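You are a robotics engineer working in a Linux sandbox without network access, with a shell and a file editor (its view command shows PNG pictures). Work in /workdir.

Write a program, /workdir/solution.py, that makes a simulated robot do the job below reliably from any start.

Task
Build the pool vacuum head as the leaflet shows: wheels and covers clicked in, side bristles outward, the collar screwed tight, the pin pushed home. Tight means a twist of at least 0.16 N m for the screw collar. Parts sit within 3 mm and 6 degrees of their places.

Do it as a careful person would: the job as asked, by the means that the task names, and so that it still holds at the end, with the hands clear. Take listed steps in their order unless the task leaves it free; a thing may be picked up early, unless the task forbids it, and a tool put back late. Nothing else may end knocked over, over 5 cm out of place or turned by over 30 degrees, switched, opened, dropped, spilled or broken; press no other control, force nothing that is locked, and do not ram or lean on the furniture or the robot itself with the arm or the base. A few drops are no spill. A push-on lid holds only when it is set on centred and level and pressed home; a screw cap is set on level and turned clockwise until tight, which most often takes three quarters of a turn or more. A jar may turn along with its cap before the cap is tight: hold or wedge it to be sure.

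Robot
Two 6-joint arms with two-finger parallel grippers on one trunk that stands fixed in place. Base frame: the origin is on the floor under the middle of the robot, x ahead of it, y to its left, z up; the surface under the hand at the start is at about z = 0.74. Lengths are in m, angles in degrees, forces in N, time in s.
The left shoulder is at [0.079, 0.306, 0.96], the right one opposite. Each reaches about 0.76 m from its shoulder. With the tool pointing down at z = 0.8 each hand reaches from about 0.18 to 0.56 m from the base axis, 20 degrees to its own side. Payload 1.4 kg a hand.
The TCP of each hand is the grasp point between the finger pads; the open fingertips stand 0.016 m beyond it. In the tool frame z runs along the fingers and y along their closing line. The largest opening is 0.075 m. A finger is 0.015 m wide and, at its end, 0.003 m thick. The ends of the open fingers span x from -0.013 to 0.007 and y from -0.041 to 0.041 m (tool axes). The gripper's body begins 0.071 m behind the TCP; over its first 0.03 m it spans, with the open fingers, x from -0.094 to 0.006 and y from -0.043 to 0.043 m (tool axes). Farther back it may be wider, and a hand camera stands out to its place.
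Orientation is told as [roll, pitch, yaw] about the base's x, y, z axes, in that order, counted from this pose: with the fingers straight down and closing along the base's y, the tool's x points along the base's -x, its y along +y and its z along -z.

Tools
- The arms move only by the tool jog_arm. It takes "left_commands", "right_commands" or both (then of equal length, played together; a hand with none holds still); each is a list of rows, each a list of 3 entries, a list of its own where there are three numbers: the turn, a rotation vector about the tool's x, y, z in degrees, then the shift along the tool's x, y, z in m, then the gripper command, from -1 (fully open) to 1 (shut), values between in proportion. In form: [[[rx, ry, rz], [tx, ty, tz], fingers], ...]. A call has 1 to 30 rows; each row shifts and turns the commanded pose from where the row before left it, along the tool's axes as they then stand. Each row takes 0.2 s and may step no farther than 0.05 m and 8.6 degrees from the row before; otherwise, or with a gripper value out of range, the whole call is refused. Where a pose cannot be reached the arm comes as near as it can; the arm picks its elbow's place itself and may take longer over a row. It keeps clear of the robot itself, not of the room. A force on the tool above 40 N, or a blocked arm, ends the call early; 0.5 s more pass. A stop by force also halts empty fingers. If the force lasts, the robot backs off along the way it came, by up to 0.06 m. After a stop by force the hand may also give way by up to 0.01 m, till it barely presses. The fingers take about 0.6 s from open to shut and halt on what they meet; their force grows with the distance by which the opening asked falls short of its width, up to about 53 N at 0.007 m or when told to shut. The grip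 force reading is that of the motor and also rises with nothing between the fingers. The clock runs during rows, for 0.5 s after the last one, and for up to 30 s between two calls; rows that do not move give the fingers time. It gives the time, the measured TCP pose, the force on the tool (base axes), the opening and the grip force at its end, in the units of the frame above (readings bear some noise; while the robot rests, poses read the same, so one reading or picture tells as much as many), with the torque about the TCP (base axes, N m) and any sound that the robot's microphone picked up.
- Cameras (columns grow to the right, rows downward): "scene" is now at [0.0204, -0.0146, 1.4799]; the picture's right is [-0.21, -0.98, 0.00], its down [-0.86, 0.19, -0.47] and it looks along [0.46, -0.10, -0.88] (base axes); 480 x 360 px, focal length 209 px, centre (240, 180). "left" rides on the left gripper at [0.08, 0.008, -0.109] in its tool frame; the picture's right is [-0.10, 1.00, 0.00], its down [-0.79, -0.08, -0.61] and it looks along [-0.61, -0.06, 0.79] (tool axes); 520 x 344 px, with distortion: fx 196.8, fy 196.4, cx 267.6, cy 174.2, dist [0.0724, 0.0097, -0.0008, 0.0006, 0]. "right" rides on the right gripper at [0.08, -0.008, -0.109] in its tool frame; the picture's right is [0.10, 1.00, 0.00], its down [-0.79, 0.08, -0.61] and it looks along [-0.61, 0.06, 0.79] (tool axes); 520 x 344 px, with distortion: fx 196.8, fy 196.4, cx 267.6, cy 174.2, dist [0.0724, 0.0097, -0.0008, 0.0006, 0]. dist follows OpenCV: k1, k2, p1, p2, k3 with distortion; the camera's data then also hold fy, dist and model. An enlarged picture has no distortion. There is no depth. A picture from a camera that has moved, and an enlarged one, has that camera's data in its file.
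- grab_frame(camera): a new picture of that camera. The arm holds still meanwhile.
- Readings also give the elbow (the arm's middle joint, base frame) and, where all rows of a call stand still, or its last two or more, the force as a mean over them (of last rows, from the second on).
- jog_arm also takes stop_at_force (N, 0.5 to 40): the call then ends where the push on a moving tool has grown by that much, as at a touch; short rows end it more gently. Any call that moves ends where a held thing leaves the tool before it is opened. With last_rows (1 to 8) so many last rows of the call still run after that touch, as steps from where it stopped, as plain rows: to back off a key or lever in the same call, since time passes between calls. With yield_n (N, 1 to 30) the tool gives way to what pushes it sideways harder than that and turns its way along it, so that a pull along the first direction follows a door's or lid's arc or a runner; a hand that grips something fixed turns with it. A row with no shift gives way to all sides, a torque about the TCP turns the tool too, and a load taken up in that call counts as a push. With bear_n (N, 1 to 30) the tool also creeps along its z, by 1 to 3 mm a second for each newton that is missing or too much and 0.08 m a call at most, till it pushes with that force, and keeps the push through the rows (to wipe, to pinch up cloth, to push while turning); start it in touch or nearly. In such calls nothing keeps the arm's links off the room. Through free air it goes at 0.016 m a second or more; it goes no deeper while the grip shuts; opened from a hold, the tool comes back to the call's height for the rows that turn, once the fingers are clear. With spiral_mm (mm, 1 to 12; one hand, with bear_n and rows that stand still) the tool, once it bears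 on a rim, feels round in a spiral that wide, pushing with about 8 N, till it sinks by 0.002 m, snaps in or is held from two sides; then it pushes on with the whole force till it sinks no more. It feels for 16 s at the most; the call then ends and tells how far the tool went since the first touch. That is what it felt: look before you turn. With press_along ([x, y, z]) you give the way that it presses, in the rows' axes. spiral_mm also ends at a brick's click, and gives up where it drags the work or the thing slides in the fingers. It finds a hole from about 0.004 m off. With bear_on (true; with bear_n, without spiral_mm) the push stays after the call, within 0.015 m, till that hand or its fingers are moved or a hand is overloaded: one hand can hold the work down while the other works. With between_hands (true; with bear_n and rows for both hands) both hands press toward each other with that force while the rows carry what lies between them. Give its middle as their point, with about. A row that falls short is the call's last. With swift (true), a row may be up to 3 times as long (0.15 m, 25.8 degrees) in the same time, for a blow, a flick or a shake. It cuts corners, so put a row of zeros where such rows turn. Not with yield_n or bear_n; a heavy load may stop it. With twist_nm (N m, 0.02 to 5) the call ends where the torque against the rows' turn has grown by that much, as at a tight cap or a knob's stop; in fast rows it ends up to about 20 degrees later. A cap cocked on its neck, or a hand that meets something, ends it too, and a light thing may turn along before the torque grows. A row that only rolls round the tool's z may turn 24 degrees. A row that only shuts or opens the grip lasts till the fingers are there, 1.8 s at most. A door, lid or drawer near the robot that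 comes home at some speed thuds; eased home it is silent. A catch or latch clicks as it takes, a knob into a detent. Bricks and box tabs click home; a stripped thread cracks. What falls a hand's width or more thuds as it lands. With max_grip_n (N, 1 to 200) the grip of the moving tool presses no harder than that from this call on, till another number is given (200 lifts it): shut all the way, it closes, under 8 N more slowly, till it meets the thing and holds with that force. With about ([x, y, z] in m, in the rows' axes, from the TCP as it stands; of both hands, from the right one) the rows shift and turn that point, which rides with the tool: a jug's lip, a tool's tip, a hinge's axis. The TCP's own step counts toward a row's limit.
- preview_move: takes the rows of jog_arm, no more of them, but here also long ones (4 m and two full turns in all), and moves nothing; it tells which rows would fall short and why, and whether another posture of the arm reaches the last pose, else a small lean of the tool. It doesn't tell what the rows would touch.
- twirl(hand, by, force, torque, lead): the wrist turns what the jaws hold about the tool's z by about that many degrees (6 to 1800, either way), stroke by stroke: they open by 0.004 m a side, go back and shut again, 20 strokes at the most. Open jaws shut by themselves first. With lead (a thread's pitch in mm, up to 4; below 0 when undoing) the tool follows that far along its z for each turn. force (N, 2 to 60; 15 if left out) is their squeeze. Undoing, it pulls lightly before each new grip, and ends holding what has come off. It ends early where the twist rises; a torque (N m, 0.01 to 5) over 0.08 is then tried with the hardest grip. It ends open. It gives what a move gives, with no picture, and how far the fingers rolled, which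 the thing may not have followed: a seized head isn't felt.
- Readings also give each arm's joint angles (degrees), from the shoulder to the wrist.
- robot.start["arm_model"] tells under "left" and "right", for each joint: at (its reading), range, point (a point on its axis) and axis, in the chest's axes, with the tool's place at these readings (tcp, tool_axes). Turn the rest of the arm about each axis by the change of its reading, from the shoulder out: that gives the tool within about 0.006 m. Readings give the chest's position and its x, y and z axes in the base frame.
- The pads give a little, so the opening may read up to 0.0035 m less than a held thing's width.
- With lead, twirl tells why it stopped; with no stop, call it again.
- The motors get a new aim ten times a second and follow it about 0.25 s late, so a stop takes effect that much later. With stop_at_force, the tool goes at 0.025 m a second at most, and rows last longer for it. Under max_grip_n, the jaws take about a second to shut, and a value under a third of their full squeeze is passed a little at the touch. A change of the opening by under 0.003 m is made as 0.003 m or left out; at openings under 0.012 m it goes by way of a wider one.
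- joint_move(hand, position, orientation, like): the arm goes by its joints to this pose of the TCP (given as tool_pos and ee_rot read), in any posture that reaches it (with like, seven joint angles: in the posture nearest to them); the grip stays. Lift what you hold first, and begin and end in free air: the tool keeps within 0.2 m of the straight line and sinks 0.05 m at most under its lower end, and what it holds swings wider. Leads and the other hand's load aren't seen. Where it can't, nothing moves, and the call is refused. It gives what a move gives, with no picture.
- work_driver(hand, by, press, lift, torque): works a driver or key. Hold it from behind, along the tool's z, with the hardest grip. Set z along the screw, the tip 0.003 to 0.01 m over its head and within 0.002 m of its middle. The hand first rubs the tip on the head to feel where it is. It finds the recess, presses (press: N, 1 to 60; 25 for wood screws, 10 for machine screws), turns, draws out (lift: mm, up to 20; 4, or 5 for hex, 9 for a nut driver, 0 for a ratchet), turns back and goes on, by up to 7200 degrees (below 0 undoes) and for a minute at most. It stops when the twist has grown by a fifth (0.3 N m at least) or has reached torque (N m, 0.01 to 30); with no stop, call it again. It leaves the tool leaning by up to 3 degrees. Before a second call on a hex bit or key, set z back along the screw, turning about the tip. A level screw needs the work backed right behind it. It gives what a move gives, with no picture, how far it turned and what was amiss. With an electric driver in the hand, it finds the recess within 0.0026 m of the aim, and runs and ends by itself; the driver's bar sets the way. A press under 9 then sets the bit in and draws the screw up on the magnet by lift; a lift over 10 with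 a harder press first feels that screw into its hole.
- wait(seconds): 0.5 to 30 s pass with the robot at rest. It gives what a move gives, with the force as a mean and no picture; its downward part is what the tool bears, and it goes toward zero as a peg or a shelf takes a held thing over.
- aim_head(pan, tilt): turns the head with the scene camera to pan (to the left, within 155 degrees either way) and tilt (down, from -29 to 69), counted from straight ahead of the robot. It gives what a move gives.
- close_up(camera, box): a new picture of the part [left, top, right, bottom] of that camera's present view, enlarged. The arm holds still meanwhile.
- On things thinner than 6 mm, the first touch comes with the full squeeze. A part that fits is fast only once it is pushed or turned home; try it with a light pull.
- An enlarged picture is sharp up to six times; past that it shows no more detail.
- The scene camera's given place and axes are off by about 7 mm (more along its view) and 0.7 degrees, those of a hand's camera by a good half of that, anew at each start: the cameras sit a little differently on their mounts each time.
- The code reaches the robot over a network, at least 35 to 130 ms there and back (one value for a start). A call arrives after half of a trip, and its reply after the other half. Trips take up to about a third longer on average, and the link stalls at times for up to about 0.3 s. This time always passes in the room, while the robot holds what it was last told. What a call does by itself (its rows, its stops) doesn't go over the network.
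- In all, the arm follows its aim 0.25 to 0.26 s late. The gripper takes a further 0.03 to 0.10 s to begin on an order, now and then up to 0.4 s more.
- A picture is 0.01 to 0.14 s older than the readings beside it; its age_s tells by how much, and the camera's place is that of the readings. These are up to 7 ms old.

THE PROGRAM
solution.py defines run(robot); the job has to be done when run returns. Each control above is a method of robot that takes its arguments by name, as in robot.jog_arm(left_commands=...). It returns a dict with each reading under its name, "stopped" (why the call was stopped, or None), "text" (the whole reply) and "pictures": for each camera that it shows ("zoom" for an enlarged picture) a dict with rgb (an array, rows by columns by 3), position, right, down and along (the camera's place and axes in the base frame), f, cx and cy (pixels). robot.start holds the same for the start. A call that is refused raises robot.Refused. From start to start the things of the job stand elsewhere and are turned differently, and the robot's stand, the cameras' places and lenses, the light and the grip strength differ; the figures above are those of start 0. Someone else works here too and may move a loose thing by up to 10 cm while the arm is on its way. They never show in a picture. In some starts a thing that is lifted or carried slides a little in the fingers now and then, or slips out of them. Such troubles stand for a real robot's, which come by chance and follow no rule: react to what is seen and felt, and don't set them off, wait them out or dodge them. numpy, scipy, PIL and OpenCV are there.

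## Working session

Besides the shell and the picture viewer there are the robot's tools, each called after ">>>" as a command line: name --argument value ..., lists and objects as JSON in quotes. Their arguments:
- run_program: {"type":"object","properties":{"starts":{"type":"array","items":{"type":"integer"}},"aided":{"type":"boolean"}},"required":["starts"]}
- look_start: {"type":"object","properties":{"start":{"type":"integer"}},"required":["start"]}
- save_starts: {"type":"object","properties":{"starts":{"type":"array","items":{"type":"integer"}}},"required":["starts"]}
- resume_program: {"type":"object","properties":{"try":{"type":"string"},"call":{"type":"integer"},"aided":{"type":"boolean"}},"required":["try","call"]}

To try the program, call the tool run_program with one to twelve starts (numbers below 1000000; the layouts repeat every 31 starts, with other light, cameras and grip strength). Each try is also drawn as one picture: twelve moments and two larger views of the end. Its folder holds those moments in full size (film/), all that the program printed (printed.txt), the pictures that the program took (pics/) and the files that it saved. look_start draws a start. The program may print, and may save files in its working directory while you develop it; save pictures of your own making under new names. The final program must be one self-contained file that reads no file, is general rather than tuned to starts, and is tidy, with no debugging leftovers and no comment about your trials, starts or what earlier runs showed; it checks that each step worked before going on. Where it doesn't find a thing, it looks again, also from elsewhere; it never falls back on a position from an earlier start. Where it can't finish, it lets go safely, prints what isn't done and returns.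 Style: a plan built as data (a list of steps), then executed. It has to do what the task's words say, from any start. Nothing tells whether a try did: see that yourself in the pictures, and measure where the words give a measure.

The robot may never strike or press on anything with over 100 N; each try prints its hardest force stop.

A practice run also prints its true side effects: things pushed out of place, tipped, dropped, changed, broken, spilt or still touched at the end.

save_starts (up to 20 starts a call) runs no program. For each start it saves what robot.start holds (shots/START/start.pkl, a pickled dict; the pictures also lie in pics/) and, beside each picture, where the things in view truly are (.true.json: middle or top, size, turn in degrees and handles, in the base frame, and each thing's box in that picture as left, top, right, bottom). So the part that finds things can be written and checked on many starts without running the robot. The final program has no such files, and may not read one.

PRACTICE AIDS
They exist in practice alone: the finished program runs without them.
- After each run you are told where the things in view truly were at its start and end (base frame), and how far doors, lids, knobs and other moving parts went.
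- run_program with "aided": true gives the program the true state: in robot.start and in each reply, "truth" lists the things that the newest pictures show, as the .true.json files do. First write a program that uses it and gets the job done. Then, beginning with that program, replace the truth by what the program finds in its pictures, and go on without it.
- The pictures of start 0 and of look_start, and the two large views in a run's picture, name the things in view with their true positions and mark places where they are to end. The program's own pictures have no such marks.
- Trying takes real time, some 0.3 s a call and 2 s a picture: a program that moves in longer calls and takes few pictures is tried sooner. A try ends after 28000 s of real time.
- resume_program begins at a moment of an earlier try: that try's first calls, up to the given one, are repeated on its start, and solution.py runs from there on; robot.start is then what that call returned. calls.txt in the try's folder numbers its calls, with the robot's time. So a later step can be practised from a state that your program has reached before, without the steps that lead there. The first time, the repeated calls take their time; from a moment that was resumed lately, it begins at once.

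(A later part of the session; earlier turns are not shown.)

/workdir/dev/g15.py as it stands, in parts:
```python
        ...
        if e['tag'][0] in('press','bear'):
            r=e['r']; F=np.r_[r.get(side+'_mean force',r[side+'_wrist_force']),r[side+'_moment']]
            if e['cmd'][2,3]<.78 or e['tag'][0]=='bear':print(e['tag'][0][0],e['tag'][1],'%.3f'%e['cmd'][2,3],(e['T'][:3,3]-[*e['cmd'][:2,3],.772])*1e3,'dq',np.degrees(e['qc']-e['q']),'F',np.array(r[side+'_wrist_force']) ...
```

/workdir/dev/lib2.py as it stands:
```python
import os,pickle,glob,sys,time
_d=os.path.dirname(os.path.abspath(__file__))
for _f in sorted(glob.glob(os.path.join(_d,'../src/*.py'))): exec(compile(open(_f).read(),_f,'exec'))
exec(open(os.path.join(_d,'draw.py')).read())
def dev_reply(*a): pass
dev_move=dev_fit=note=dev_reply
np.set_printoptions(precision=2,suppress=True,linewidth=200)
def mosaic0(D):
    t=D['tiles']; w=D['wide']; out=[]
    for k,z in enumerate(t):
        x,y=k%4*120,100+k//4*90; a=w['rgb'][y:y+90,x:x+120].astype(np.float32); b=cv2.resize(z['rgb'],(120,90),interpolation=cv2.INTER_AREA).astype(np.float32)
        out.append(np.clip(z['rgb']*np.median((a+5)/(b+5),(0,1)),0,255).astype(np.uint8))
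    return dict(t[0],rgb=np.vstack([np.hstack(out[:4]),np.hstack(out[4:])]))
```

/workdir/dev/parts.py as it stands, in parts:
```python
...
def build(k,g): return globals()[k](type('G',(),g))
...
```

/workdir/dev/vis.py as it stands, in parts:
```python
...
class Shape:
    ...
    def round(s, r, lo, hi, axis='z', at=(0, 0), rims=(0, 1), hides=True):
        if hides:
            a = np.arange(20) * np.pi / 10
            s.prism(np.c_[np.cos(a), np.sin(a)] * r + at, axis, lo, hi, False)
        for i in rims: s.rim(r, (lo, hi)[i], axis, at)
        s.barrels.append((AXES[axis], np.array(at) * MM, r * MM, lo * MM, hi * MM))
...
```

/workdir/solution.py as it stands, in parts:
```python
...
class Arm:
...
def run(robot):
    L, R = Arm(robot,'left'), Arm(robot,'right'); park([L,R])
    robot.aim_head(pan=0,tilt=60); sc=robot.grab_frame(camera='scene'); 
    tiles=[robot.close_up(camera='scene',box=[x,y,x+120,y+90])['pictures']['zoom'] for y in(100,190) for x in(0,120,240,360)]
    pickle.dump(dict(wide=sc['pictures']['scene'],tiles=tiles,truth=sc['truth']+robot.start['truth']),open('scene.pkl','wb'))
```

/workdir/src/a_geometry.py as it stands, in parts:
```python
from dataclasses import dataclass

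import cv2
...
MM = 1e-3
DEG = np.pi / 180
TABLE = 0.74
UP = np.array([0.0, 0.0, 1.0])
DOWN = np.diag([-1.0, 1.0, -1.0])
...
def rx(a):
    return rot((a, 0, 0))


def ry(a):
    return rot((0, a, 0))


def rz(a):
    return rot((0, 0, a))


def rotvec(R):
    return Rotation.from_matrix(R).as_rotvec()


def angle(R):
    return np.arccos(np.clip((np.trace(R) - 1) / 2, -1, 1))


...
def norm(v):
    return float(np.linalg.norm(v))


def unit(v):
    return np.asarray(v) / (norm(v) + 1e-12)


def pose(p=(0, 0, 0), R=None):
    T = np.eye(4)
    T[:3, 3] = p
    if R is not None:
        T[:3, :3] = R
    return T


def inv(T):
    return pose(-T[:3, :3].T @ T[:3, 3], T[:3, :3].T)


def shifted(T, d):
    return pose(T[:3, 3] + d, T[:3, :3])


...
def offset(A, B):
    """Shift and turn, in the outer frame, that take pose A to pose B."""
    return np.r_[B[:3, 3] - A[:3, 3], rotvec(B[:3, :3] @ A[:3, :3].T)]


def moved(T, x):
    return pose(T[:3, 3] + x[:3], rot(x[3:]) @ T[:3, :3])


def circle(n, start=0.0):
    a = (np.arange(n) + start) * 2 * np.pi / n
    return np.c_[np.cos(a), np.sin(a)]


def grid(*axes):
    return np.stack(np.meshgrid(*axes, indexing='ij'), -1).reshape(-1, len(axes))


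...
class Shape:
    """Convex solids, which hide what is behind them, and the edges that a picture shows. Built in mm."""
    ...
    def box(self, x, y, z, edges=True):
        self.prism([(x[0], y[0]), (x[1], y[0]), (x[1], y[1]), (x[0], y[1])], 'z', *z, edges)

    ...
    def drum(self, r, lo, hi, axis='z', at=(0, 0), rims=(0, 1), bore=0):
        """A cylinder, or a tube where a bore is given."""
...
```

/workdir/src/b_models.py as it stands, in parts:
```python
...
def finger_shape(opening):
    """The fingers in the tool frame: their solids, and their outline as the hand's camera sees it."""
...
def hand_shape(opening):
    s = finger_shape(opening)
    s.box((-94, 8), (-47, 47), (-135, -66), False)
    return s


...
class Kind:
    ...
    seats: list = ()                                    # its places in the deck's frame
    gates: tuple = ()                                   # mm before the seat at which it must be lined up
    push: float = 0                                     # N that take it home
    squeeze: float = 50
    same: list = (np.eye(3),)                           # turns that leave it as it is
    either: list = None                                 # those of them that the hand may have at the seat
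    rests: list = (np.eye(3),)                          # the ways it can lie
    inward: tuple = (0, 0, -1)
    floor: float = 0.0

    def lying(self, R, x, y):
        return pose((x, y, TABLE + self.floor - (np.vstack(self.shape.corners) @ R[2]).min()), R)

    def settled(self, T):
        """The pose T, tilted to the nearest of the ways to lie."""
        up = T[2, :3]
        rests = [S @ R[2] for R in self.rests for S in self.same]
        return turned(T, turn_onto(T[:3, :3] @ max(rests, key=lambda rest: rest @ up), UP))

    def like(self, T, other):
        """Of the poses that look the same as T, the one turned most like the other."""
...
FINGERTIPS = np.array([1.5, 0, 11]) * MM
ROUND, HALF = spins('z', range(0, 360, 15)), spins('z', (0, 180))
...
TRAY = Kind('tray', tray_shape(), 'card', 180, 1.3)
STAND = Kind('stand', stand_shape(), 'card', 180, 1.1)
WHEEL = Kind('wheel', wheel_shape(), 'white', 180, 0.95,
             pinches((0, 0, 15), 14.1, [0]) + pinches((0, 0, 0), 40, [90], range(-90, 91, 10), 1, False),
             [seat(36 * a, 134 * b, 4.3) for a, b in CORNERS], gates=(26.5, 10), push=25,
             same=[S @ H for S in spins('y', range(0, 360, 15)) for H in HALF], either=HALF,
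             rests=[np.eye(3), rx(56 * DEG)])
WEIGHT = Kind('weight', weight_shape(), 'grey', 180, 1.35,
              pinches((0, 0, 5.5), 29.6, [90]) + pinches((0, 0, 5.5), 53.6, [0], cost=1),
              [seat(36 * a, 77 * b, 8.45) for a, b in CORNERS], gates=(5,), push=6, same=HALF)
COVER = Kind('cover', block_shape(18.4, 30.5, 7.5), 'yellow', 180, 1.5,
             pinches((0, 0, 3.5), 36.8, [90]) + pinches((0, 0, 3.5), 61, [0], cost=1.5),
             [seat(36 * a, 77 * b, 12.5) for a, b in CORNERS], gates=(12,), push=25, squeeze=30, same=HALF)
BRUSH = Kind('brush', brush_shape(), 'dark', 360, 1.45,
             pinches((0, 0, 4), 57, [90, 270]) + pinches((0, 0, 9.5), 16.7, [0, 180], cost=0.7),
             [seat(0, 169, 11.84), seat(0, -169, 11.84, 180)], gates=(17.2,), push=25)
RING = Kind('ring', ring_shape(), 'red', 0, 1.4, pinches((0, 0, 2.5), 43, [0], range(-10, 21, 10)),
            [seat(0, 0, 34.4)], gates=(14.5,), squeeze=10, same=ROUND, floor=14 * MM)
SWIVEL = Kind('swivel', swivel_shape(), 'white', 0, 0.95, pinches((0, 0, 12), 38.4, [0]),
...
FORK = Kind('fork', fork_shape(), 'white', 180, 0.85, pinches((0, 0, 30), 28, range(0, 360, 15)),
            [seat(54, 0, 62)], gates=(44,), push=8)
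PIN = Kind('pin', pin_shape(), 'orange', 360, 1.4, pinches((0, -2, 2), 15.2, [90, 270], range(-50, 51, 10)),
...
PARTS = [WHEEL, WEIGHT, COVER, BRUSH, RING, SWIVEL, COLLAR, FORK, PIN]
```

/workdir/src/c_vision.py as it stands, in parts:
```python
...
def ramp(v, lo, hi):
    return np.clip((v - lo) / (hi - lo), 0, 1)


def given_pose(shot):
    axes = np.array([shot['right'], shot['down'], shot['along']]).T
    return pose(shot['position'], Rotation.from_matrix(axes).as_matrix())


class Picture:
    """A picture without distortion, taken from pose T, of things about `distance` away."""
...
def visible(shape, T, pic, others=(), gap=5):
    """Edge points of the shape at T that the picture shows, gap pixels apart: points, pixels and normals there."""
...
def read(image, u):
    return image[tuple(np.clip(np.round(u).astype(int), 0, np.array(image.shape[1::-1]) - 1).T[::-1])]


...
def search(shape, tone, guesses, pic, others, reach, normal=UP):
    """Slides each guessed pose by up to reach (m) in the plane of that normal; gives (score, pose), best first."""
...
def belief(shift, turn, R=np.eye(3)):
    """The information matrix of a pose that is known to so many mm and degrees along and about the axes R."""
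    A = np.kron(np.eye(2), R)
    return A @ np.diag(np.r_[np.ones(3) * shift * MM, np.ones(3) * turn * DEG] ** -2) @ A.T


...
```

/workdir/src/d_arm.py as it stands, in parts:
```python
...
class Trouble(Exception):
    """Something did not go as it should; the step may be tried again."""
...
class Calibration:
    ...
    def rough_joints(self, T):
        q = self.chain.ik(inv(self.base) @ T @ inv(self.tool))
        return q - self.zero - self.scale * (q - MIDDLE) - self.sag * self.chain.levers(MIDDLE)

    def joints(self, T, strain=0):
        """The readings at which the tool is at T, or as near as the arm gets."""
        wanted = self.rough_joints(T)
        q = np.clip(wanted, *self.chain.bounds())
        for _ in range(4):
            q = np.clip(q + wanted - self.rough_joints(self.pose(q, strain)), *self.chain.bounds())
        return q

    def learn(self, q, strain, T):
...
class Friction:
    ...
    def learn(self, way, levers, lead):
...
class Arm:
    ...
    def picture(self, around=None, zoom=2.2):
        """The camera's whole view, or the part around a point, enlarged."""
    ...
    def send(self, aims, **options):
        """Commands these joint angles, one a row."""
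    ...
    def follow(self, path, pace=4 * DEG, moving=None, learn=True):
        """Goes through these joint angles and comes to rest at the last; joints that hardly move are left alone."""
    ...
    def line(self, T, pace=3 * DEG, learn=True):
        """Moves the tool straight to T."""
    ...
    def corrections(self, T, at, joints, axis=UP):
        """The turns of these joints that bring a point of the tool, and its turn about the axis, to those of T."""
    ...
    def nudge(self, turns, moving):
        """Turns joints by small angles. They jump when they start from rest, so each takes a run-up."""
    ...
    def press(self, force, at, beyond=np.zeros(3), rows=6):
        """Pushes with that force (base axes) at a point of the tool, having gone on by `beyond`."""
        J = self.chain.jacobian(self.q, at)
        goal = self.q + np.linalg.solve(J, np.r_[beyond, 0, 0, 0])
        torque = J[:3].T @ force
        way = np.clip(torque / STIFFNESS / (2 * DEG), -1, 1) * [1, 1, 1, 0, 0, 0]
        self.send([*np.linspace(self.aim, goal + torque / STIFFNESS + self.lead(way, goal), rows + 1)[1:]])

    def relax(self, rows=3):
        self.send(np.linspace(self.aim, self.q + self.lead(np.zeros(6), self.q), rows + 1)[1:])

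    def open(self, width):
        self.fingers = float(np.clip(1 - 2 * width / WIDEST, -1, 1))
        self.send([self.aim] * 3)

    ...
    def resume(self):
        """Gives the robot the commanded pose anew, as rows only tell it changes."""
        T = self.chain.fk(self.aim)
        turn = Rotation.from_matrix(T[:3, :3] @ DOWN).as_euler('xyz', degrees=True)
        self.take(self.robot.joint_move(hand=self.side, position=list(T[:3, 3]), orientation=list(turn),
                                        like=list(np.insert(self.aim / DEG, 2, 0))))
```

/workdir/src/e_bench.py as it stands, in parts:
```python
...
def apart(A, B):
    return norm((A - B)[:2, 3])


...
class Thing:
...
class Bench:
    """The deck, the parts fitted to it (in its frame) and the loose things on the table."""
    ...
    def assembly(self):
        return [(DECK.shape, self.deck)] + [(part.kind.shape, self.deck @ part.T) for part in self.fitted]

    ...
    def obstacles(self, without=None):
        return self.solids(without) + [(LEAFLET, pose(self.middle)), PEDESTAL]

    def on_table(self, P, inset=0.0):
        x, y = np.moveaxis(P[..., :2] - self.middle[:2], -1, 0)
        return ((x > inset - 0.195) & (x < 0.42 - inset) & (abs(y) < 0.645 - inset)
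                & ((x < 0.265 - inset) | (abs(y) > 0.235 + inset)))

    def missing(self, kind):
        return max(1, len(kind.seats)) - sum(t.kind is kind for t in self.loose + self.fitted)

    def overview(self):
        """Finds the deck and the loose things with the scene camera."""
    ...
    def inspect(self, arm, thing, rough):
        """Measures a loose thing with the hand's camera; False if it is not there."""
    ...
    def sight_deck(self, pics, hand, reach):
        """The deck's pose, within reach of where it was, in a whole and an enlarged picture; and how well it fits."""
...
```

```bash
cd /workdir && df -h . | tail -1 && cat > src/f_plan.py <<'EOF'


# ---------------------------------------------------------------- room to move

def cloud(shape, gap):
    """Points, about gap apart, along the edges and across the faces of the shape's solids."""
    points = []
    for corners in shape.corners:
        for a, b, c in corners[ConvexHull(corners).simplices]:
            n = int(max(norm(a - b), norm(b - c), norm(c - a)) / gap) + 1
            w = grid(np.arange(n + 1), np.arange(n + 1)) / n
            w = w[w.sum(1) <= 1.001]
            points.append(a + w @ [b - a, c - a])
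    points = np.vstack(points)
    points = points[np.argsort(-np.linalg.norm(points - points.mean(0), axis=1))]
    return points[np.unique(np.round(points / gap), axis=0, return_index=True)[1]].astype(np.float32)


@lru_cache(maxsize=64)
def finger_cloud(width):
    """The fingers, shut on a thing of that width and let go of it."""
    shut, loose = (cloud(finger_shape(w), 4 * MM) for w in (width, min(WIDEST, width + 14 * MM)))
    keep = np.arange(len(shut)) % 4 == 0
    return np.r_[shut[(shut[:, 2] > 0) | keep], loose[loose[:, 2] > 0], loose[loose[:, 2] <= 0][::3]]


def body_cloud():
    s = Shape()
    s.box((-94, 8), (-47, 47), (-105, -68), False)
    s.drum(38, -200, -105, at=(-44, 0))
    s.box((66, 97), (-23, 23), (-128, -95), False)
    s.box((0, 66), (-15, 15), (-135, -112), False)
    return cloud(s, 15 * MM)


BODY = body_cloud()
EYE = np.array([80, 0, -109]) * MM


def placed(poses, points):
    poses = poses.astype(np.float32)
    return points @ poses[..., :3, :3].swapaxes(-1, -2) + poses[..., None, :3, 3]


class Relief:
    """The height of whatever stands on the table, with a narrow, a middling and a wide margin around it."""
    CELL, CORNER = 2 * MM, np.float32([-0.4, -1.0])

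    def __init__(self, solids):
        top = np.full((1000, 700), TABLE, np.float32)
        for P in sorted((apply(T, c) for shape, T in solids for c in shape.corners), key=lambda P: P[:, 2].max()):
            hull = cv2.convexHull(np.round((P[:, :2] - self.CORNER) / self.CELL).astype(np.int32))
            cv2.fillConvexPoly(top, hull, float(max(TABLE, P[:, 2].max())))
        self.maps = [cv2.dilate(top, cv2.getStructuringElement(cv2.MORPH_ELLIPSE, (n, n))) for n in (3, 9, 19)]

    def gap(self, P, margin):
        """How high the lowest of the points P is over what is under it."""
        cell = np.clip((P[..., :2] - self.CORNER) / self.CELL + 0.5, 0, [699, 999]).astype(int)
        return (P[..., 2] - self.maps[margin][cell[..., 1], cell[..., 0]]).min(-1)


def reach_cost(arm, tools, shifts):
    """How awkward the tool poses are for the arm, also when so shifted; infinite where it can't take them."""
    leeway = np.min([arm.chain.leeway(arm.calibration.rough_joints(pose(d) @ tools)) for d in shifts], 0)
    lean = np.arccos(np.clip(-tools[..., 2, 2], -1, 1))
    cost = (lean / (30 * DEG)) ** 2 + (np.maximum(0, 22 * DEG - leeway) / (14 * DEG)) ** 2
    return np.where((leeway > 2 * DEG) & (lean < 58 * DEG), cost, np.inf)


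def crowding_cost(tools, width, relief):
    """How near the hand comes to things, and whether they block its camera; infinite where it would touch."""
    fingers, body = placed(tools, finger_cloud(width)), placed(tools, BODY)
    sight = placed(tools, np.float32(np.linspace(EYE, FINGERTIPS, 14)[:-2]))
    cost = 0.8 * (relief.gap(fingers, 1) < 0) + 1.0 * (relief.gap(body, 2) < 15 * MM) + 1.5 * (relief.gap(sight, 0) < 0)
    return np.where((relief.gap(fingers, 0) > 0.5 * MM) & (relief.gap(body, 1) > 5 * MM), cost, np.inf)


def hold_costs(arm, poses, turns, holds, relief, shifts):
    """For each pose of a part and each hold: the cost with the best of the turns, and the tool's pose."""
    turns = np.array([pose(R=R) for R in turns])
    tools = np.array(poses)[:, None, None] @ turns @ np.array([hold.tool for hold in holds])[:, None]
    cost = reach_cost(arm, tools, shifts)
    rank = np.argsort(np.argsort(cost, -1), -1)
    cost[rank >= max(3, 200 // len(poses))] = np.inf
    for i, hold in enumerate(holds):
        open_ = np.isfinite(cost[:, i])
        if open_.any():
            cost[:, i][open_] += hold.cost + crowding_cost(tools[:, i][open_], hold.width, relief)
    best = cost.argmin(-1)[..., None]
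    return np.take_along_axis(cost, best, -1)[..., 0], np.take_along_axis(tools, best[..., None, None], 2)[:, :, 0]


class Route:
    """The cheapest ways to bring a part of some kind to a seat, if need be by setting it down on the way."""
    RELAY = 4.0
    LIFTS = (UP * 0, UP * 0.045)

    def __init__(self, bench, arms, kind, seat):
        self.bench, self.arms, self.kind, self.seat = bench, arms, kind, seat
        self.spots = None

    def to_seat(self, arm, holds, relief):
        kind, inward = self.kind, self.bench.deck[:3, :3] @ self.kind.inward
        before = -inward * (kind.gates[0] + 12) * MM
        T = shifted(self.bench.deck @ self.seat, -inward * kind.short * MM)
        cost, tools = hold_costs(arm, [T], kind.either or kind.same, holds, relief, (0 * UP, before, before + UP * 0.02))
        return np.where([hold.fits for hold in holds], cost[0], np.inf), tools[0]

    def find_spots(self, thing):
        """Poses in which to set the part down, and what it costs to go on from each."""
        kind, relief = self.kind, Relief(self.bench.obstacles(thing))
        places = grid(np.arange(0.24, 0.62, 0.012), np.arange(-0.4, 0.4, 0.012), [TABLE + MM])
        radius = np.linalg.norm(np.vstack(kind.shape.corners)[:, :2], axis=1).max()
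        ring = np.c_[np.r_[circle(12), circle(6) / 2] * radius, np.zeros(18)]
        places = places[self.bench.on_table(places, radius + 0.015) & (relief.gap(places[:, None] + ring, 2) > 0)]
        places = places[spread(places[:, :2], 24, np.linalg.norm(places[:, :2] - [0.3, 0], axis=1).argmin(), 0.04)]
        poses = [kind.lying(rz(a * DEG) @ R, x, y, 0) for x, y, _ in places for R in kind.rests[:kind.steady]
                 for a in range(0, max(1, kind.period if kind is not FORK else 360), 30)]
        there = np.array([hold_costs(arm, poses, kind.same, kind.pinches, relief, self.LIFTS)[0] for arm in self.arms])
        onward = direct = np.array([self.to_seat(arm, kind.pinches, relief)[0] for arm in self.arms])
        for _ in range(3):
            rest = self.RELAY + (there + onward[:, None]).min((0, 2))
            onward = np.minimum(direct, (there + rest[:, None]).min(1))
        self.spots = np.array(poses), rest, onward

    def pick(self, thing, near=None):
        """The cost, the arm, the hold and the tool's pose with which to take the thing; best near a given pose."""
        relief, options = Relief(self.bench.obstacles(thing)), []
        for i, arm in enumerate(self.arms):
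            cost, tools = hold_costs(arm, [thing.T], self.kind.same, self.kind.pinches, relief, self.LIFTS)
            onward = self.spots[2][i] if self.spots else self.to_seat(arm, self.kind.pinches, relief)[0]
            for c, hold, tool in zip(cost[0] + onward, self.kind.pinches, tools[0]):
                far = near is not None and (near[0] is not arm or angle(tool[:3, :3].T @ near[1][:3, :3]) > 15 * DEG)
                options.append((c + 0.7 * far, arm, hold, tool))
        return min(options, key=lambda o: o[0])

    def choose(self, things):
        """The thing that is best taken next."""
        costs = [self.pick(thing)[0] for thing in things]
        if min(costs) > self.RELAY + 1 and not self.spots:
            self.find_spots(things[int(np.argmin(costs))])
            return self.choose(things)
        note('choose', np.array(costs), bool(self.spots))  # DEV
        return things[int(np.argmin(costs))]

    def place(self, arm, hold):
        """Where to take a part that is so held: the tool's pose there, and whether that is at the seat."""
        relief = Relief(self.bench.obstacles())
        (cost,), (tool,) = self.to_seat(arm, [hold], relief)
        if cost > self.RELAY + 2:
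            if not self.spots:
                self.find_spots(None)
            poses, rest, _ = self.spots
            costs, tools = hold_costs(arm, poses, self.kind.same, [hold], relief, self.LIFTS)
            costs = costs[:, 0] + np.minimum(rest, 50) + 2 * np.linalg.norm(poses[:, :2, 3] - arm.T[:2, 3], axis=1)
            if costs.min() < cost:
                return tools[costs.argmin(), 0], False
        if not np.isfinite(cost):
            raise Trouble('there is no place within reach for it')
        return tool, True


def spread(points, count, first, least=0.0):
    """Indices of up to so many points that lie far from each other."""
    chosen, distance = [first], np.linalg.norm(points - points[first], axis=1)
    while len(chosen) < count and distance.max() > least:
        chosen.append(distance.argmax())
        distance = np.minimum(distance, np.linalg.norm(points - points[chosen[-1]], axis=1))
    return chosen


def viewpoints(arm, point, distances, relief, clear=0.03):
    """Tool poses from which the hand's camera looks down at the point past the fingertips, and their joints."""
    sight = unit([-0.42, 0, 0.9])
    tools = np.array([pose(point, rz(h) @ ry(-a) @ rx(b) @ DOWN) @ pose(-EYE - sight * d) for h, a, b, d in
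                      grid(np.arange(0, 360, 15) * DEG, np.array([-25, -10, 5, 20, 35]) * DEG,
                           np.array([-20, 0, 20]) * DEG, distances)])
    q = arm.calibration.rough_joints(tools)
    good = arm.chain.leeway(q) > 12 * DEG
    good[good] = relief.gap(placed(tools[good], np.r_[BODY, finger_cloud(WIDEST)]), 2) > clear
    return tools[good], q[good]


def way_over(arm, goal, relief, load):
    """The lowest path by which the tool, with a load's points, passes from over its place to over the goal."""
    points = np.r_[BODY, finger_cloud(round(arm.opening, 3))[::3], load].astype(np.float32)
    ends, best = (arm.T, goal), (np.inf, None)
    for height in np.arange(min(T[2, 3] for T in ends), 1.1, 0.012):
        a, b = (arm.calibration.joints(shifted(T, UP * max(0, height - T[2, 3]))) for T in ends)
        middle = arm.calibration.pose((a + b) / 2)
        outward = unit((middle[:3, 3] - arm.chain.root) * [1, 1, 0])
        for detour in (0, -0.06, 0.06, -0.12, -0.18) if apart(*ends) > 0.12 else (0,):
            via = arm.calibration.joints(shifted(middle, outward * detour + UP * max(0, height - middle[2, 3])))
            path = np.r_[np.linspace(a, via, 16), np.linspace(via, b, 16)[1:]]
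            cost = height + 0.15 * abs(detour)
            if cost < best[0] and relief.gap(placed(np.array([arm.calibration.pose(q) for q in path]), points),
                                             2).min() > 12 * MM:
                best = cost, (a, via, b)
        if height > best[0]:
            break
    if best[1] is None:
        raise Trouble('there is no free way')
    return best[1]
EOF
cat > src/g_job.py <<'EOF'


# ---------------------------------------------------------------- the work

class Lost(Trouble):
    """A part is not where it should be, on the table or in the hand."""


class Worker:
    def __init__(self, robot):
        self.robot, self.bench = robot, Bench(robot)
        self.arms = [Arm(robot, 'left'), Arm(robot, 'right')]
        self.arm, self.kind, self.hold = None, None, None

    # -- getting about

    def hand(self):
        return [(hand_shape(self.arm.opening), self.arm.T)]

    def held(self):
        """The pose of the part in the hand."""
        return self.arm.T @ inv(self.hold.tool)

    def travel(self, goal):
        """Goes up, over all that is in the way, and down to the goal."""
        arm = self.arm
        load = apply(inv(self.hold.tool), cloud(self.kind.shape, 12 * MM)) if self.hold else np.zeros((0, 3))
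        start, via, end = way_over(arm, goal, Relief(self.bench.obstacles()), load)
        if norm(offset(arm.T, arm.calibration.pose(start))[:3]) > 5 * MM:
            arm.line(arm.calibration.pose(start))
        arm.follow([via, end], 5 * DEG)
        if norm(offset(arm.calibration.pose(end), goal)[:3]) > 5 * MM:
            arm.line(goal)

    def park(self):
        if self.arm:
            self.travel(self.arm.calibration.pose(PARKED))
        self.arm = None

    def use(self, arm):
        if arm is not self.arm:
            self.park()
            self.arm = arm

    def trim(self, T, at, joints, tolerance, tries=5):
        """Brings a point of the tool to its place in T by small turns of these joints."""
        for _ in range(tries):
            turns, misses = self.arm.corrections(T, at, joints)
            note('trim', misses * 1e3)  # DEV
            if misses.max() < tolerance:
                return
            self.arm.nudge(turns, misses > 0.7 * tolerance)

    # -- getting ready

    def clear_view(self):
        for arm in self.arms:
            raised = arm.calibration.joints(shifted(arm.T, UP * max(0, 1.0 - arm.T[2, 3])))
            arm.follow([raised, np.r_[-60 * DEG, PARKED[1:]], PARKED], 6 * DEG)

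    def survey(self):
        self.park()
        self.bench.overview()

    def find_fingers(self):
        """Corrects the camera's place on the hand by the outline of the fingers."""
        arm, fits = self.arm, []
        for width in (0.025, 0.055):
            arm.open(width)
            pic, fingers = arm.picture(apply(arm.T, np.array([0, 0, -5 * MM])), 2.7), finger_shape(arm.opening)
            pic.T, along = arm.mount, arm.mount[:3, 2]
            pic.maps['dark'] = ramp(pic.image.max(2), 150, 110)
            starts = search(fingers, 'dark', [pose(along * d * MM) for d in (-5, 0, 5)], pic, (), 0.012, along)
            T, quality, _ = max((fit(fingers, T, [pic], belief(4, 0.4), (), (3, 2, 1, 0.5), pose()) for _, T in starts),
                                key=lambda f: f[1])
            dev_fit('fingers', arm.side, quality, T, pic, fingers, ())  # DEV
            if quality > 0.5:
                fits.append(offset(pose(), T))
        arm.open(WIDEST)
        if fits:
            arm.mount = inv(moved(pose(), np.mean(fits, 0))) @ arm.mount
        return bool(fits)

    def calibrate(self, arm):
        """Learns where the tool truly is from views of the deck in many postures."""
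        self.use(arm)
        relief, deck = Relief(self.bench.obstacles()), self.bench.deck
        side = np.sign(arm.chain.root[1])
        points = [apply(deck, np.array([0, y * side, 0])) for y in (0.11, 0.02, -0.06)]
        fingers_found, tried = False, []
        for count in range(14):
            close = len(arm.calibration.views) >= 3
            found = [viewpoints(arm, p, (0.21, 0.27) if close else (0.27, 0.33), relief, 0.03 if close else 0.06)
                     for p in points]
            tools, q = (np.concatenate(x) for x in zip(*found))
            gaps = [np.linalg.norm((q - other) * [1.5, 1.5, 1, 1, 1.5, 0.5], axis=1) for other in tried]
            best = np.min(gaps, 0).argmax() if tried else reach_cost(arm, tools, [0 * UP]).argmin()
            tried.append(q[best])
            self.travel(tools[best])
            fingers_found = fingers_found or self.find_fingers()
            pics = [arm.picture(), arm.picture(apply(arm.T, np.array([0.01, 0, 0.09])), 1.8)]
            T, quality = self.bench.sight_deck(pics, self.hand(), 0.025 if close else 0.055)
            note('calib', '%.2f' % quality, offset(arm.T, deck @ inv(T) @ arm.T) / np.repeat([MM, DEG], 3))  # DEV
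            if fingers_found and quality > 0.35:
                arm.calibration.learn(arm.q, arm.strain, deck @ inv(T) @ arm.T)
            if len(arm.calibration.views) >= 9:
                return
        if len(arm.calibration.views) < 5:
            raise Trouble('the hand camera does not make out the deck')

    # -- taking a part

    def take(self, route):
        kind = route.kind
        things = [t for t in self.bench.loose if t.kind is kind]
        if not things:
            raise Lost(f'no {kind.name} is in sight')
        thing, near = route.choose(things), None
        for _ in range(4):
            cost, arm, hold, tool = route.pick(thing, near)
            if not np.isfinite(cost):
                raise Trouble(f'the {kind.name} is out of reach')
            above = shifted(tool, UP * max(0.04, kind.top(thing.T) + 0.045 - tool[2, 3]))
            if near and arm is near[0] and apart(tool, near[1]) < 0.03 and angle(tool[:3, :3].T @ near[1][:3, :3]) < 0.35:
                break
            self.use(arm)
            arm.resume()
            arm.fingers = -1.0
            self.travel(above)
            if not self.bench.inspect(arm, thing, True):
                self.bench.loose.remove(thing)
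                raise Lost(f'the {kind.name} is not where it was')
            near = arm, tool
        note('take', kind.name, arm.side, '%.1f' % cost, 'at', thing.T[:3, 3] * 1e3, 'w', hold.width, 'q', arm.calibration.joints(tool) / DEG)  # DEV
        grasp = inv(thing.T) @ tool
        arm.fingers = 1 - 2 * min(WIDEST, hold.width + 18 * MM) / WIDEST
        arm.line(shifted(tool, UP * (above[2, 3] - tool[2, 3] - 0.02)))
        for step in (lambda: arm.line(thing.T @ grasp), lambda: self.trim(thing.T @ grasp, FINGERTIPS, [1, 3, 4, 5], kind.aim * MM)):
            if not self.bench.inspect(arm, thing, False):
                arm.line(above)
                raise Lost(f'the {kind.name} is not where it was')
            step()
        arm.shut(kind.squeeze)
        note('grip', arm.opening * 1e3, hold.width * 1e3, arm.reply[arm.side + '_grasp_force'])  # DEV
        if not -4.5 * MM < arm.opening - hold.width < 2.5 * MM:
            arm.open(min(WIDEST, hold.width + 18 * MM))
            arm.line(above)
            raise Trouble(f'the fingers did not shut on the {kind.name} as they should')
        self.bench.loose.remove(thing)
        twin = min((thing.T @ pose(R=S) for S in kind.same), key=lambda T: angle((inv(T @ hold.tool) @ tool)[:3, :3]))
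        grasp = inv(twin) @ arm.T
        centred = grasp @ pose([0, -apply(inv(grasp), apply(hold.tool, FINGERTIPS))[1] * -1, 0])
        self.kind, self.hold = kind, replace(hold, tool=centred)
        arm.load = kind.weight
        arm.line(shifted(arm.T, UP * 0.025))
        self.sight_held()

    def sight_held(self, pic=None, others=()):
        """Measures how the part sits in the fingers."""
        kind, arm, T = self.kind, self.arm, self.held()
        pic = pic or arm.picture(T[:3, 3], kind.zoom)
        others = self.hand() + list(others)
        info = belief((2, 1, 2), (1.5, 4, 1.5), arm.T[:3, :3])
        best = fit(kind.shape, T, [pic], info, others, (3, 1.5, 0.7))
        dev_fit('held', kind.name, best[1], best[0], pic, kind.shape, others)  # DEV
        note('held', '%.2f' % best[1], offset(inv(arm.T) @ T, inv(arm.T) @ best[0]) / np.repeat([MM, DEG], 3), 'w %.1f' % (arm.opening * 1e3))  # DEV
        self.hold = replace(self.hold, tool=inv(best[0]) @ arm.T)

    def let_go(self, rise=0.04):
        arm, width = self.arm, self.hold.width
        arm.load, self.hold = 0.0, None
        arm.relax()
        arm.open(min(WIDEST, width + 14 * MM))
        arm.line(shifted(arm.T, UP * rise))

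    def set_down(self, tool):
        arm, kind = self.arm, self.kind
        part = tool @ inv(self.hold.tool)
        self.travel(shifted(tool, UP * 0.018))
        self.sight_held()
        arm.line(shifted(part @ self.hold.tool, -UP * 2 * MM), learn=False)
        thing = Thing(kind, kind.settled(self.held()))
        self.let_go()
        self.bench.loose.append(thing)

    # -- putting it in its seat

    def sight_seat(self, reach=6 * MM):
        """Measures the deck and the held part in the same pictures."""
        arm, kind = self.arm, self.kind
        pics = [arm.picture(), arm.picture(self.held()[:3, 3], kind.zoom)]
        T, quality = self.bench.sight_deck(pics, self.hand() + [(kind.shape, self.held())], reach)
        note('deck', '%.2f' % quality, offset(self.bench.deck, T) / np.repeat([MM, DEG], 3))  # DEV
        self.bench.deck = T
        self.sight_held(pics[1], self.bench.assembly())

    def insert(self, seat, tool):
        arm, kind, bench = self.arm, self.kind, self.bench
        inward = np.array(kind.inward)
        seated = inv(bench.deck) @ tool @ inv(self.hold.tool)
        seated[:3, 3] = seat[:3, 3]
        nose = seated[:3, :3].T @ inward * kind.nose * MM

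        def goal(before):
            return bench.deck @ shifted(seated, -inward * before * MM) @ self.hold.tool

        def standing():
            """How far the part's nose is before the seat and beside its way there, in mm."""
            miss = (apply(inv(bench.deck) @ self.held(), nose) - apply(seated, nose)) / MM
            note('standing', miss, rotvec((inv(bench.deck) @ self.held() @ inv(seated))[:3, :3]) / DEG, 'F', np.array(arm.reply[arm.side + '_wrist_force']))  # DEV
            return -miss @ inward, norm(miss - inward * (miss @ inward))

        self.travel(goal(kind.gates[0] + 16))
        self.sight_seat(12 * MM)
        for gate in kind.gates:
            for _ in range(4):
                arm.line(goal(gate + 4.5))
                self.sight_seat()
                standing()  # DEV
                for _ in range(6):
                    at = apply(inv(self.hold.tool), nose)
                    turns, misses = arm.corrections(goal(gate - 1), at, [1, 3, 4, 5] if kind.period else [1, 3, 4])
                    note('align', misses * 1e3)  # DEV
                    if misses[3:].max() < 0.55 * MM:
                        break
                    arm.nudge(turns, (misses > 0.4 * MM) & (np.arange(6) > 2))
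                dip = arm.corrections(goal(max(-1, gate - 5)), at, [1, 3, 4])[0][1]
                arm.follow(arm.q + np.eye(6)[1] * dip, moving=np.arange(6) == 1, learn=False)
                self.sight_seat()
                before, beside = standing()
                if before < gate - 2 and beside < 1.8:
                    break
                arm.line(goal(gate + 14), learn=False)
            else:
                raise Trouble(f'the {kind.name} does not go in')
        arm.line(goal(kind.short), learn=False)
        for force in (0.5, 1) if kind.push else ():
            before = standing()[0]
            way = bench.deck[:3, :3] @ inward
            arm.press(way * kind.push * force, apply(inv(self.hold.tool), nose * 0), way * max(0, before) * MM)
            arm.send([arm.aim] * 2)
            self.sight_seat()
            standing()  # DEV
        part = self.held()
        self.let_go()
        pics = [arm.picture(), arm.picture(part[:3, 3], kind.zoom)]
        bench.deck, _ = bench.sight_deck(pics, self.hand() + [(kind.shape, part)], 6 * MM)
        others = self.hand() + bench.assembly()
        T, quality, _ = fit(kind.shape, bench.deck @ seated, pics[1:], belief(2, 2), others, (4, 2, 1, 0.6))
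        dev_fit('seated', kind.name, quality, T, pics[1], kind.shape, others, bench.deck @ seated)  # DEV
        note('SEATED', kind.name, '%.2f' % quality, offset(seated, inv(bench.deck) @ T) / np.repeat([MM, DEG], 3), arm.sounds)  # DEV
        arm.sounds = []
        bench.fitted.append(Thing(kind, seated))

    def mount_part(self, kind, seat):
        route = Route(self.bench, self.arms, kind, seat)
        for _ in range(4):
            if not self.hold:
                self.take(route)
            tool, at_seat = route.place(self.arm, self.hold)
            note('place', at_seat, tool[:3, 3] * 1e3, 'q', self.arm.calibration.joints(tool) / DEG)  # DEV
            if at_seat:
                return self.insert(seat, tool)
            self.set_down(tool)
        raise Trouble(f'the {kind.name} could not be brought to its seat')
EOF
python - <<'EOF'
s=open('/workdir/src/a_geometry.py').read()
s=s.replace("from dataclasses import dataclass\n","from dataclasses import dataclass, replace\nfrom functools import lru_cache\n")
open('/workdir/src/a_geometry.py','w').write(s)
s=open('/workdir/src/b_models.py').read()
s=s.replace('''    floor: float = 0.0

    def lying(self, R, x, y):
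        return pose((x, y, TABLE + self.floor - (np.vstack(self.shape.corners) @ R[2]).min()), R)
''','''    steady: int = 1                                     # how many of them it may be set down in
    floor: float = 0.0                                  # the height of what it lies on at first
    short: float = 0                                    # mm before the seat at which it is let go
    weight: float = 0.2
    aim: float = 1.5                                    # mm by which the fingers may miss their place on it
    zoom: float = 2.2

    @property
    def nose(self):
        """How far, in mm, its leading end is from its origin."""
        return (np.vstack(self.shape.corners) @ self.inward).max() / MM

    def top(self, T):
        return apply(T, np.vstack(self.shape.corners))[:, 2].max()

    def lying(self, R, x, y, floor=None):
        floor = self.floor if floor is None else floor
        return pose((x, y, TABLE + floor - (np.vstack(self.shape.corners) @ R[2]).min()), R)
''')
s=s.replace("gates=(5,), push=6,","gates=(5,), push=6, weight=1.5,").replace("squeeze=10, same=ROUND,","squeeze=10, same=ROUND, short=3.5, aim=0.8,").replace("gates=(44,), push=8)","gates=(44,), push=8, zoom=1.7)")
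open('/workdir/src/b_models.py','w').write(s)
s=open('/workdir/src/g_job.py').read()
s=s.replace("centred = grasp @ pose([0, -apply(inv(grasp), apply(hold.tool, FINGERTIPS))[1] * -1, 0])","centred = grasp @ pose([0, apply(inv(grasp) @ hold.tool, FINGERTIPS)[1], 0])")
open('/workdir/src/g_job.py','w').write(s)
EOF
cat > dev/hooks.py <<'EOF'


import pickle, time, traceback, os
np.set_printoptions(precision=1, suppress=True, linewidth=220)
DEV = dict(moves=[], fits=[], t=0, n=0, keys=set(), log=None, calls=0)
def note(*a):
    if DEV['log'] is None: DEV['log'] = open('log.txt', 'w')
    print('%4d %5.0f' % (DEV['calls'], DEV['t']), *a, file=DEV['log'], flush=True)
def dev_reply(arm, r):
    DEV['t'] = r['time']
    new = set(r) - DEV['keys']; DEV['keys'] |= set(r)
    if new and len(new) < 6: note('KEYS', {k: str(r[k])[:150] for k in new})
    if r.get('stopped'): note('STOPPED', r['stopped'], '|', r['text'][:300].replace('\n', ' '))
    for k in r:
        if 'sound' in k and r[k]: note('SOUND', r[k])
def dev_move(arm, path, way):
    DEV['moves'].append(dict(t=DEV['t'], side=arm.side, q0=path[0], goal=path[-1], q=arm.q, aim=arm.aim, way=way, load=arm.load))
def dev_fit(stage, name, q, T, pic=None, shape=None, others=(), extra=None):
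    if pic is None: return
    DEV['n'] += 1; os.makedirs('ov', exist_ok=True); im = pic.rgb.copy()
    for p in visible(shape, T, pic, others, 6)[1]: cv2.circle(im, tuple(np.round(p * 16).astype(int)), 8, (255, 0, 0), -1, cv2.LINE_AA, 4)
    cv2.putText(im, '%d %s %s %s' % (DEV['n'], stage, name, np.round(q, 2).tolist()), (3, 14), 0, .5, (0, 255, 0), 1)
    cv2.imwrite('ov/%03d_%s_%s.jpg' % (DEV['n'], stage, name), im[..., ::-1])
    if stage != 'deck': note('   fit', DEV['n'], stage, name, np.round(q, 2).tolist(), T[:3, 3] * 1e3)
    if stage in ('inspect', 'held', 'seated'):
        DEV['fits'].append(dict(n=DEV['n'], stage=stage, name=name, q=q, T=T, jpg=cv2.imencode('.jpg', pic.rgb, [1, 93])[1], f=pic.f, c=pic.centre, cam=pic.T, tool=others[0][1], w=DEV['w'].arm.opening, deck=DEV['w'].bench.deck, extra=extra))
class Counting:
    def __init__(s, robot): s.r = robot; s.start = robot.start; s.Refused = robot.Refused
    def __getattr__(s, k):
        def f(**kw):
            DEV['calls'] += 1
            return getattr(s.r, k)(**kw)
        return f
def dev_state(w, name):
    S = dict(calls=DEV['calls'], arms=[{k: getattr(a, k) for k in ('aim', 'q', 'mount', 'fingers', 'load', 'opening')} | dict(cal=a.calibration.values, views=a.calibration.views, fr=(a.friction.terms, a.friction.spread)) for a in w.arms],
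             arm=w.arm and w.arm.side, deck=w.bench.deck, middle=w.bench.middle, loose=[(t.kind.name, t.T) for t in w.bench.loose], fitted=[(t.kind.name, t.T) for t in w.bench.fitted],
             start={k: v for k, v in DEV['start'].items() if k not in ('pictures', 'text', 'truth')} | dict(pictures={k: dict(v, rgb=v['rgb'].shape) for k, v in DEV['start']['pictures'].items()}))
    os.makedirs('state', exist_ok=True); pickle.dump(S, open('state/%s.pkl' % name, 'wb')); note('STATE', name)
def dev_restore(robot, S):
    now = robot.start; st = S['start']; robot.start = DEV['start'] = dict(st, pictures={k: dict(v, rgb=np.zeros(v['rgb'], np.uint8)) for k, v in st['pictures'].items()})
    w = Worker(robot); K = {k.name: k for k in PARTS + [TRAY, STAND]}
    for a, s in zip(w.arms, S['arms']):
        for k in ('aim', 'q', 'mount', 'fingers', 'load', 'opening'): setattr(a, k, s[k])
        a.calibration.use(s['cal']); a.calibration.views = s['views']; a.friction.terms, a.friction.spread = s['fr']
        if a.side == S['arm']: w.arm = a
    b = w.bench; b.deck, b.middle = S['deck'], S['middle']; b.loose = [Thing(K[n], T) for n, T in S['loose']]; b.fitted = [Thing(K[n], T) for n, T in S['fitted']]
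    DEV['calls'] = S['calls']
    return w
def dev_save():
    pickle.dump(dict(moves=DEV['moves'], fits=DEV['fits']), open('data.pkl', 'wb'))
EOF
cat > dev/main1.py <<'EOF'
def run(robot):
    robot = Counting(robot); DEV['start'] = robot.start
    w = DEV['w'] = Worker(robot)
    try:
        w.clear_view(); w.survey()
        note('missing', [k.name for k in PARTS if w.bench.missing(k)])
        for arm in w.arms[::-1]: w.calibrate(arm)
        dev_state(w, 'calibrated')
        for kind, i in [(WHEEL, 2), (WEIGHT, 2), (COVER, 2), (BRUSH, 1)]:
            w.mount_part(kind, kind.seats[i]); dev_state(w, kind.name + str(i))
    except Exception:
        note(traceback.format_exc()); print(traceback.format_exc()[-400:])
    dev_save()
EOF
cat > tools/build.py <<'EOF'
"""build.py [main file] [state.pkl]: development build; build.py final: the clean one."""
import sys,glob,os,base64,re
os.chdir('/workdir')
src=''.join(open(f).read() for f in sorted(glob.glob('src/*.py')))
if sys.argv[1]=='final':
    src=''.join(l for l in src.splitlines(True) if not l.rstrip().endswith('# DEV'))
else:
    src+=open('dev/hooks.py').read()
    if len(sys.argv)>2: src+='STATE = pickle.loads(__import__("base64").b64decode(%r))\n'%base64.b64encode(open(sys.argv[2],'rb').read())
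    src+=open(sys.argv[1]).read()
open('solution.py','w').write(src); compile(src,'solution.py','exec'); print(len(src.splitlines()),'lines')
EOF
python tools/build.py dev/main1.py
cd dev; cat > h13.py <<'EOF'
from lib2 import *
import lib2
for st in map(int,sys.argv[1:]):
    D=pickle.load(open(f'../runs/009_start{st}/scene.pkl','rb')); m=mosaic0(D); pic=Picture(m,given_pose(m),.85)
    lib2.mosaic=lambda r: pic
    class Rb: start=pickle.load(open(f'../shots/{st-31}/start.pkl','rb'))
    w=Worker(Rb); B=w.bench; B.overview(); out=[]; t0=time.time()
    for k in PARTS:
        L=[t for t in B.loose if t.kind is k]
        if not L: continue
        mid=np.mean([t.T for t in L],0); s=k.name[:3]+':'
        for seat in sorted(k.seats,key=lambda S:-apart(B.deck@S,mid))[:len(L)]:
            r=Route(B,w.arms,k,seat); th=r.choose([t for t in B.loose if t.kind is k]); c,arm,hold,tool=r.pick(th); B.loose.remove(th)
            try: arm.q=arm.calibration.joints(tool); T,ok=r.place(arm,hold); s+=' %s%.1f%s'%(arm.side[0],c,'' if ok else '*')
            except Trouble: s+=' X'
            B.fitted.append(Thing(k,seat))
        out.append(s)
    print(st,B.deck[:2,3],' '.join(out),'%.0fs'%(time.time()-t0))
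EOF
(OMP_NUM_THREADS=1 python h13.py 31 33 34 35 37 38 > ../tmp/o1.txt 2>&1 &  OMP_NUM_THREADS=1 python h13.py 40 41 43 45 47 49 > ../tmp/o2.txt 2>&1; wait); cat ../tmp/o1.txt ../tmp/o2.txt
```

```text
/dev/vda        252G  3.0G   79G   4% /
1711 lines
31 [ 0.35 -0.14] whe: r2.9 l4.2* l0.3 l7.5* wei: l2.0 l3.6 l0.0 l0.2 cov: r0.8 r0.8 r1.3 r1.7 bru: r0.8 r1.7 rin: l1.7 swi: l1.9 col: r2.4 for: r0.2 4s
33 [ 0.34 -0.07] whe: l2.0 l3.8 l0.1 l4.7 wei: l0.9 l1.7 l0.1 l0.9 cov: r0.8 r0.8 r1.6 r9.8* bru: r1.0 r0.8 rin: l1.7 swi: r0.0 col: r2.3 for: r0.2 pin: r5.0 2s
34 [0.37 0.05] whe: l0.1 l0.5 l0.0 l1.7 wei: l0.0 l0.9 l2.4 l8.0* cov: r4.8* r4.8* r0.8 r2.4 bru: r4.8* rin: l1.0 swi: l0.5 col: linf for: r1.0 pin: X 3s
35 [ 0.44 -0.04] whe: l3.2 l5.9* l8.0* l10.4* wei: r0.8 l1.4 l0.2 l0.0 cov: r1.0 r2.0 r1.3 r4.3 bru: r4.8* r8.3* rin: linf swi: l3.7 col: linf* for: r1.2 pin: r7.6* 6s
37 [0.38 0.1 ] whe: l0.0 l0.1 l0.4 l3.1 wei: l0.0 l0.0 l0.2 l2.0 cov: r4.8* r4.8* r5.1* r9.0* bru: r4.8* r0.8 rin: l1.0 swi: l0.5 col: linf for: l3.5 pin: r9.3* 4s
38 [ 0.42 -0.  ] whe: l1.0 l2.0 l0.1 l4.4 wei: l0.2 l2.0 l0.0 l9.0 cov: r1.0 r2.5 r0.8 r1.7 bru: r4.8* r0.8 rin: l1.7 swi: r1.3 col: r3.7 for: r0.9 pin: r10.6* 3s
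40 [0.37 0.04] whe: l0.1 l0.9 l0.6 l0.7 wei: l0.0 l0.2 l0.2 l2.1 cov: r1.0 r1.8 r0.8 r2.8 bru: l2.8 r3.8 rin: l1.0 swi: r0.2 col: r4.0 for: r0.9 pin: X 2s
41 [ 0.42 -0.14] whe: l4.0* l6.1* l4.0 l10.6* wei: l3.5 r4.1 l0.2 l8.0* cov: r0.8 r1.7 r2.9 linf* bru: r1.5 r8.2* rin: X swi: r0.4 col: linf* for: r0.7 pin: r6.8* 7s
43 [ 0.38 -0.1 ] whe: l4.0* l4.5* l0.9 l4.6 wei: l1.7 l4.6 l0.0 l9.2* cov: r0.8 r0.8 r1.0 r1.0 bru: r1.0 r2.0 rin: l1.8 swi: r0.4 col: r2.7 for: r0.4 pin: r7.1* 5s
45 [ 0.38 -0.1 ] whe: r0.8 l4.0* l0.2 l8.2* wei: l2.0 l4.5 l0.0 l8.2* cov: r0.8 r0.8 r1.0 r9.4* bru: r1.7 r1.7 rin: l3.2 swi: l1.2 col: r2.4 for: r2.0 pin: r5.3 5s
47 [0.38 0.11] whe: l0.0 l0.1 l0.0 l1.9 wei: l0.0 l0.0 l0.9 l1.9 cov: r4.8* r4.8* r1.0 r0.8 bru: r5.7* r3.6 rin: l1.0 swi: l0.0 col: l2.8 for: r2.9 pin: X 4s
49 [0.38 0.03] whe: l0.2 l1.0 l0.0 l0.4 wei: l0.0 l0.9 l0.0 l2.0 cov: r1.1 r2.3 r6.0* r12.4* bru: r4.8* r0.8 rin: l1.0 swi: l0.5 col: r4.4 for: r0.9 pin: r8.1 3s
```

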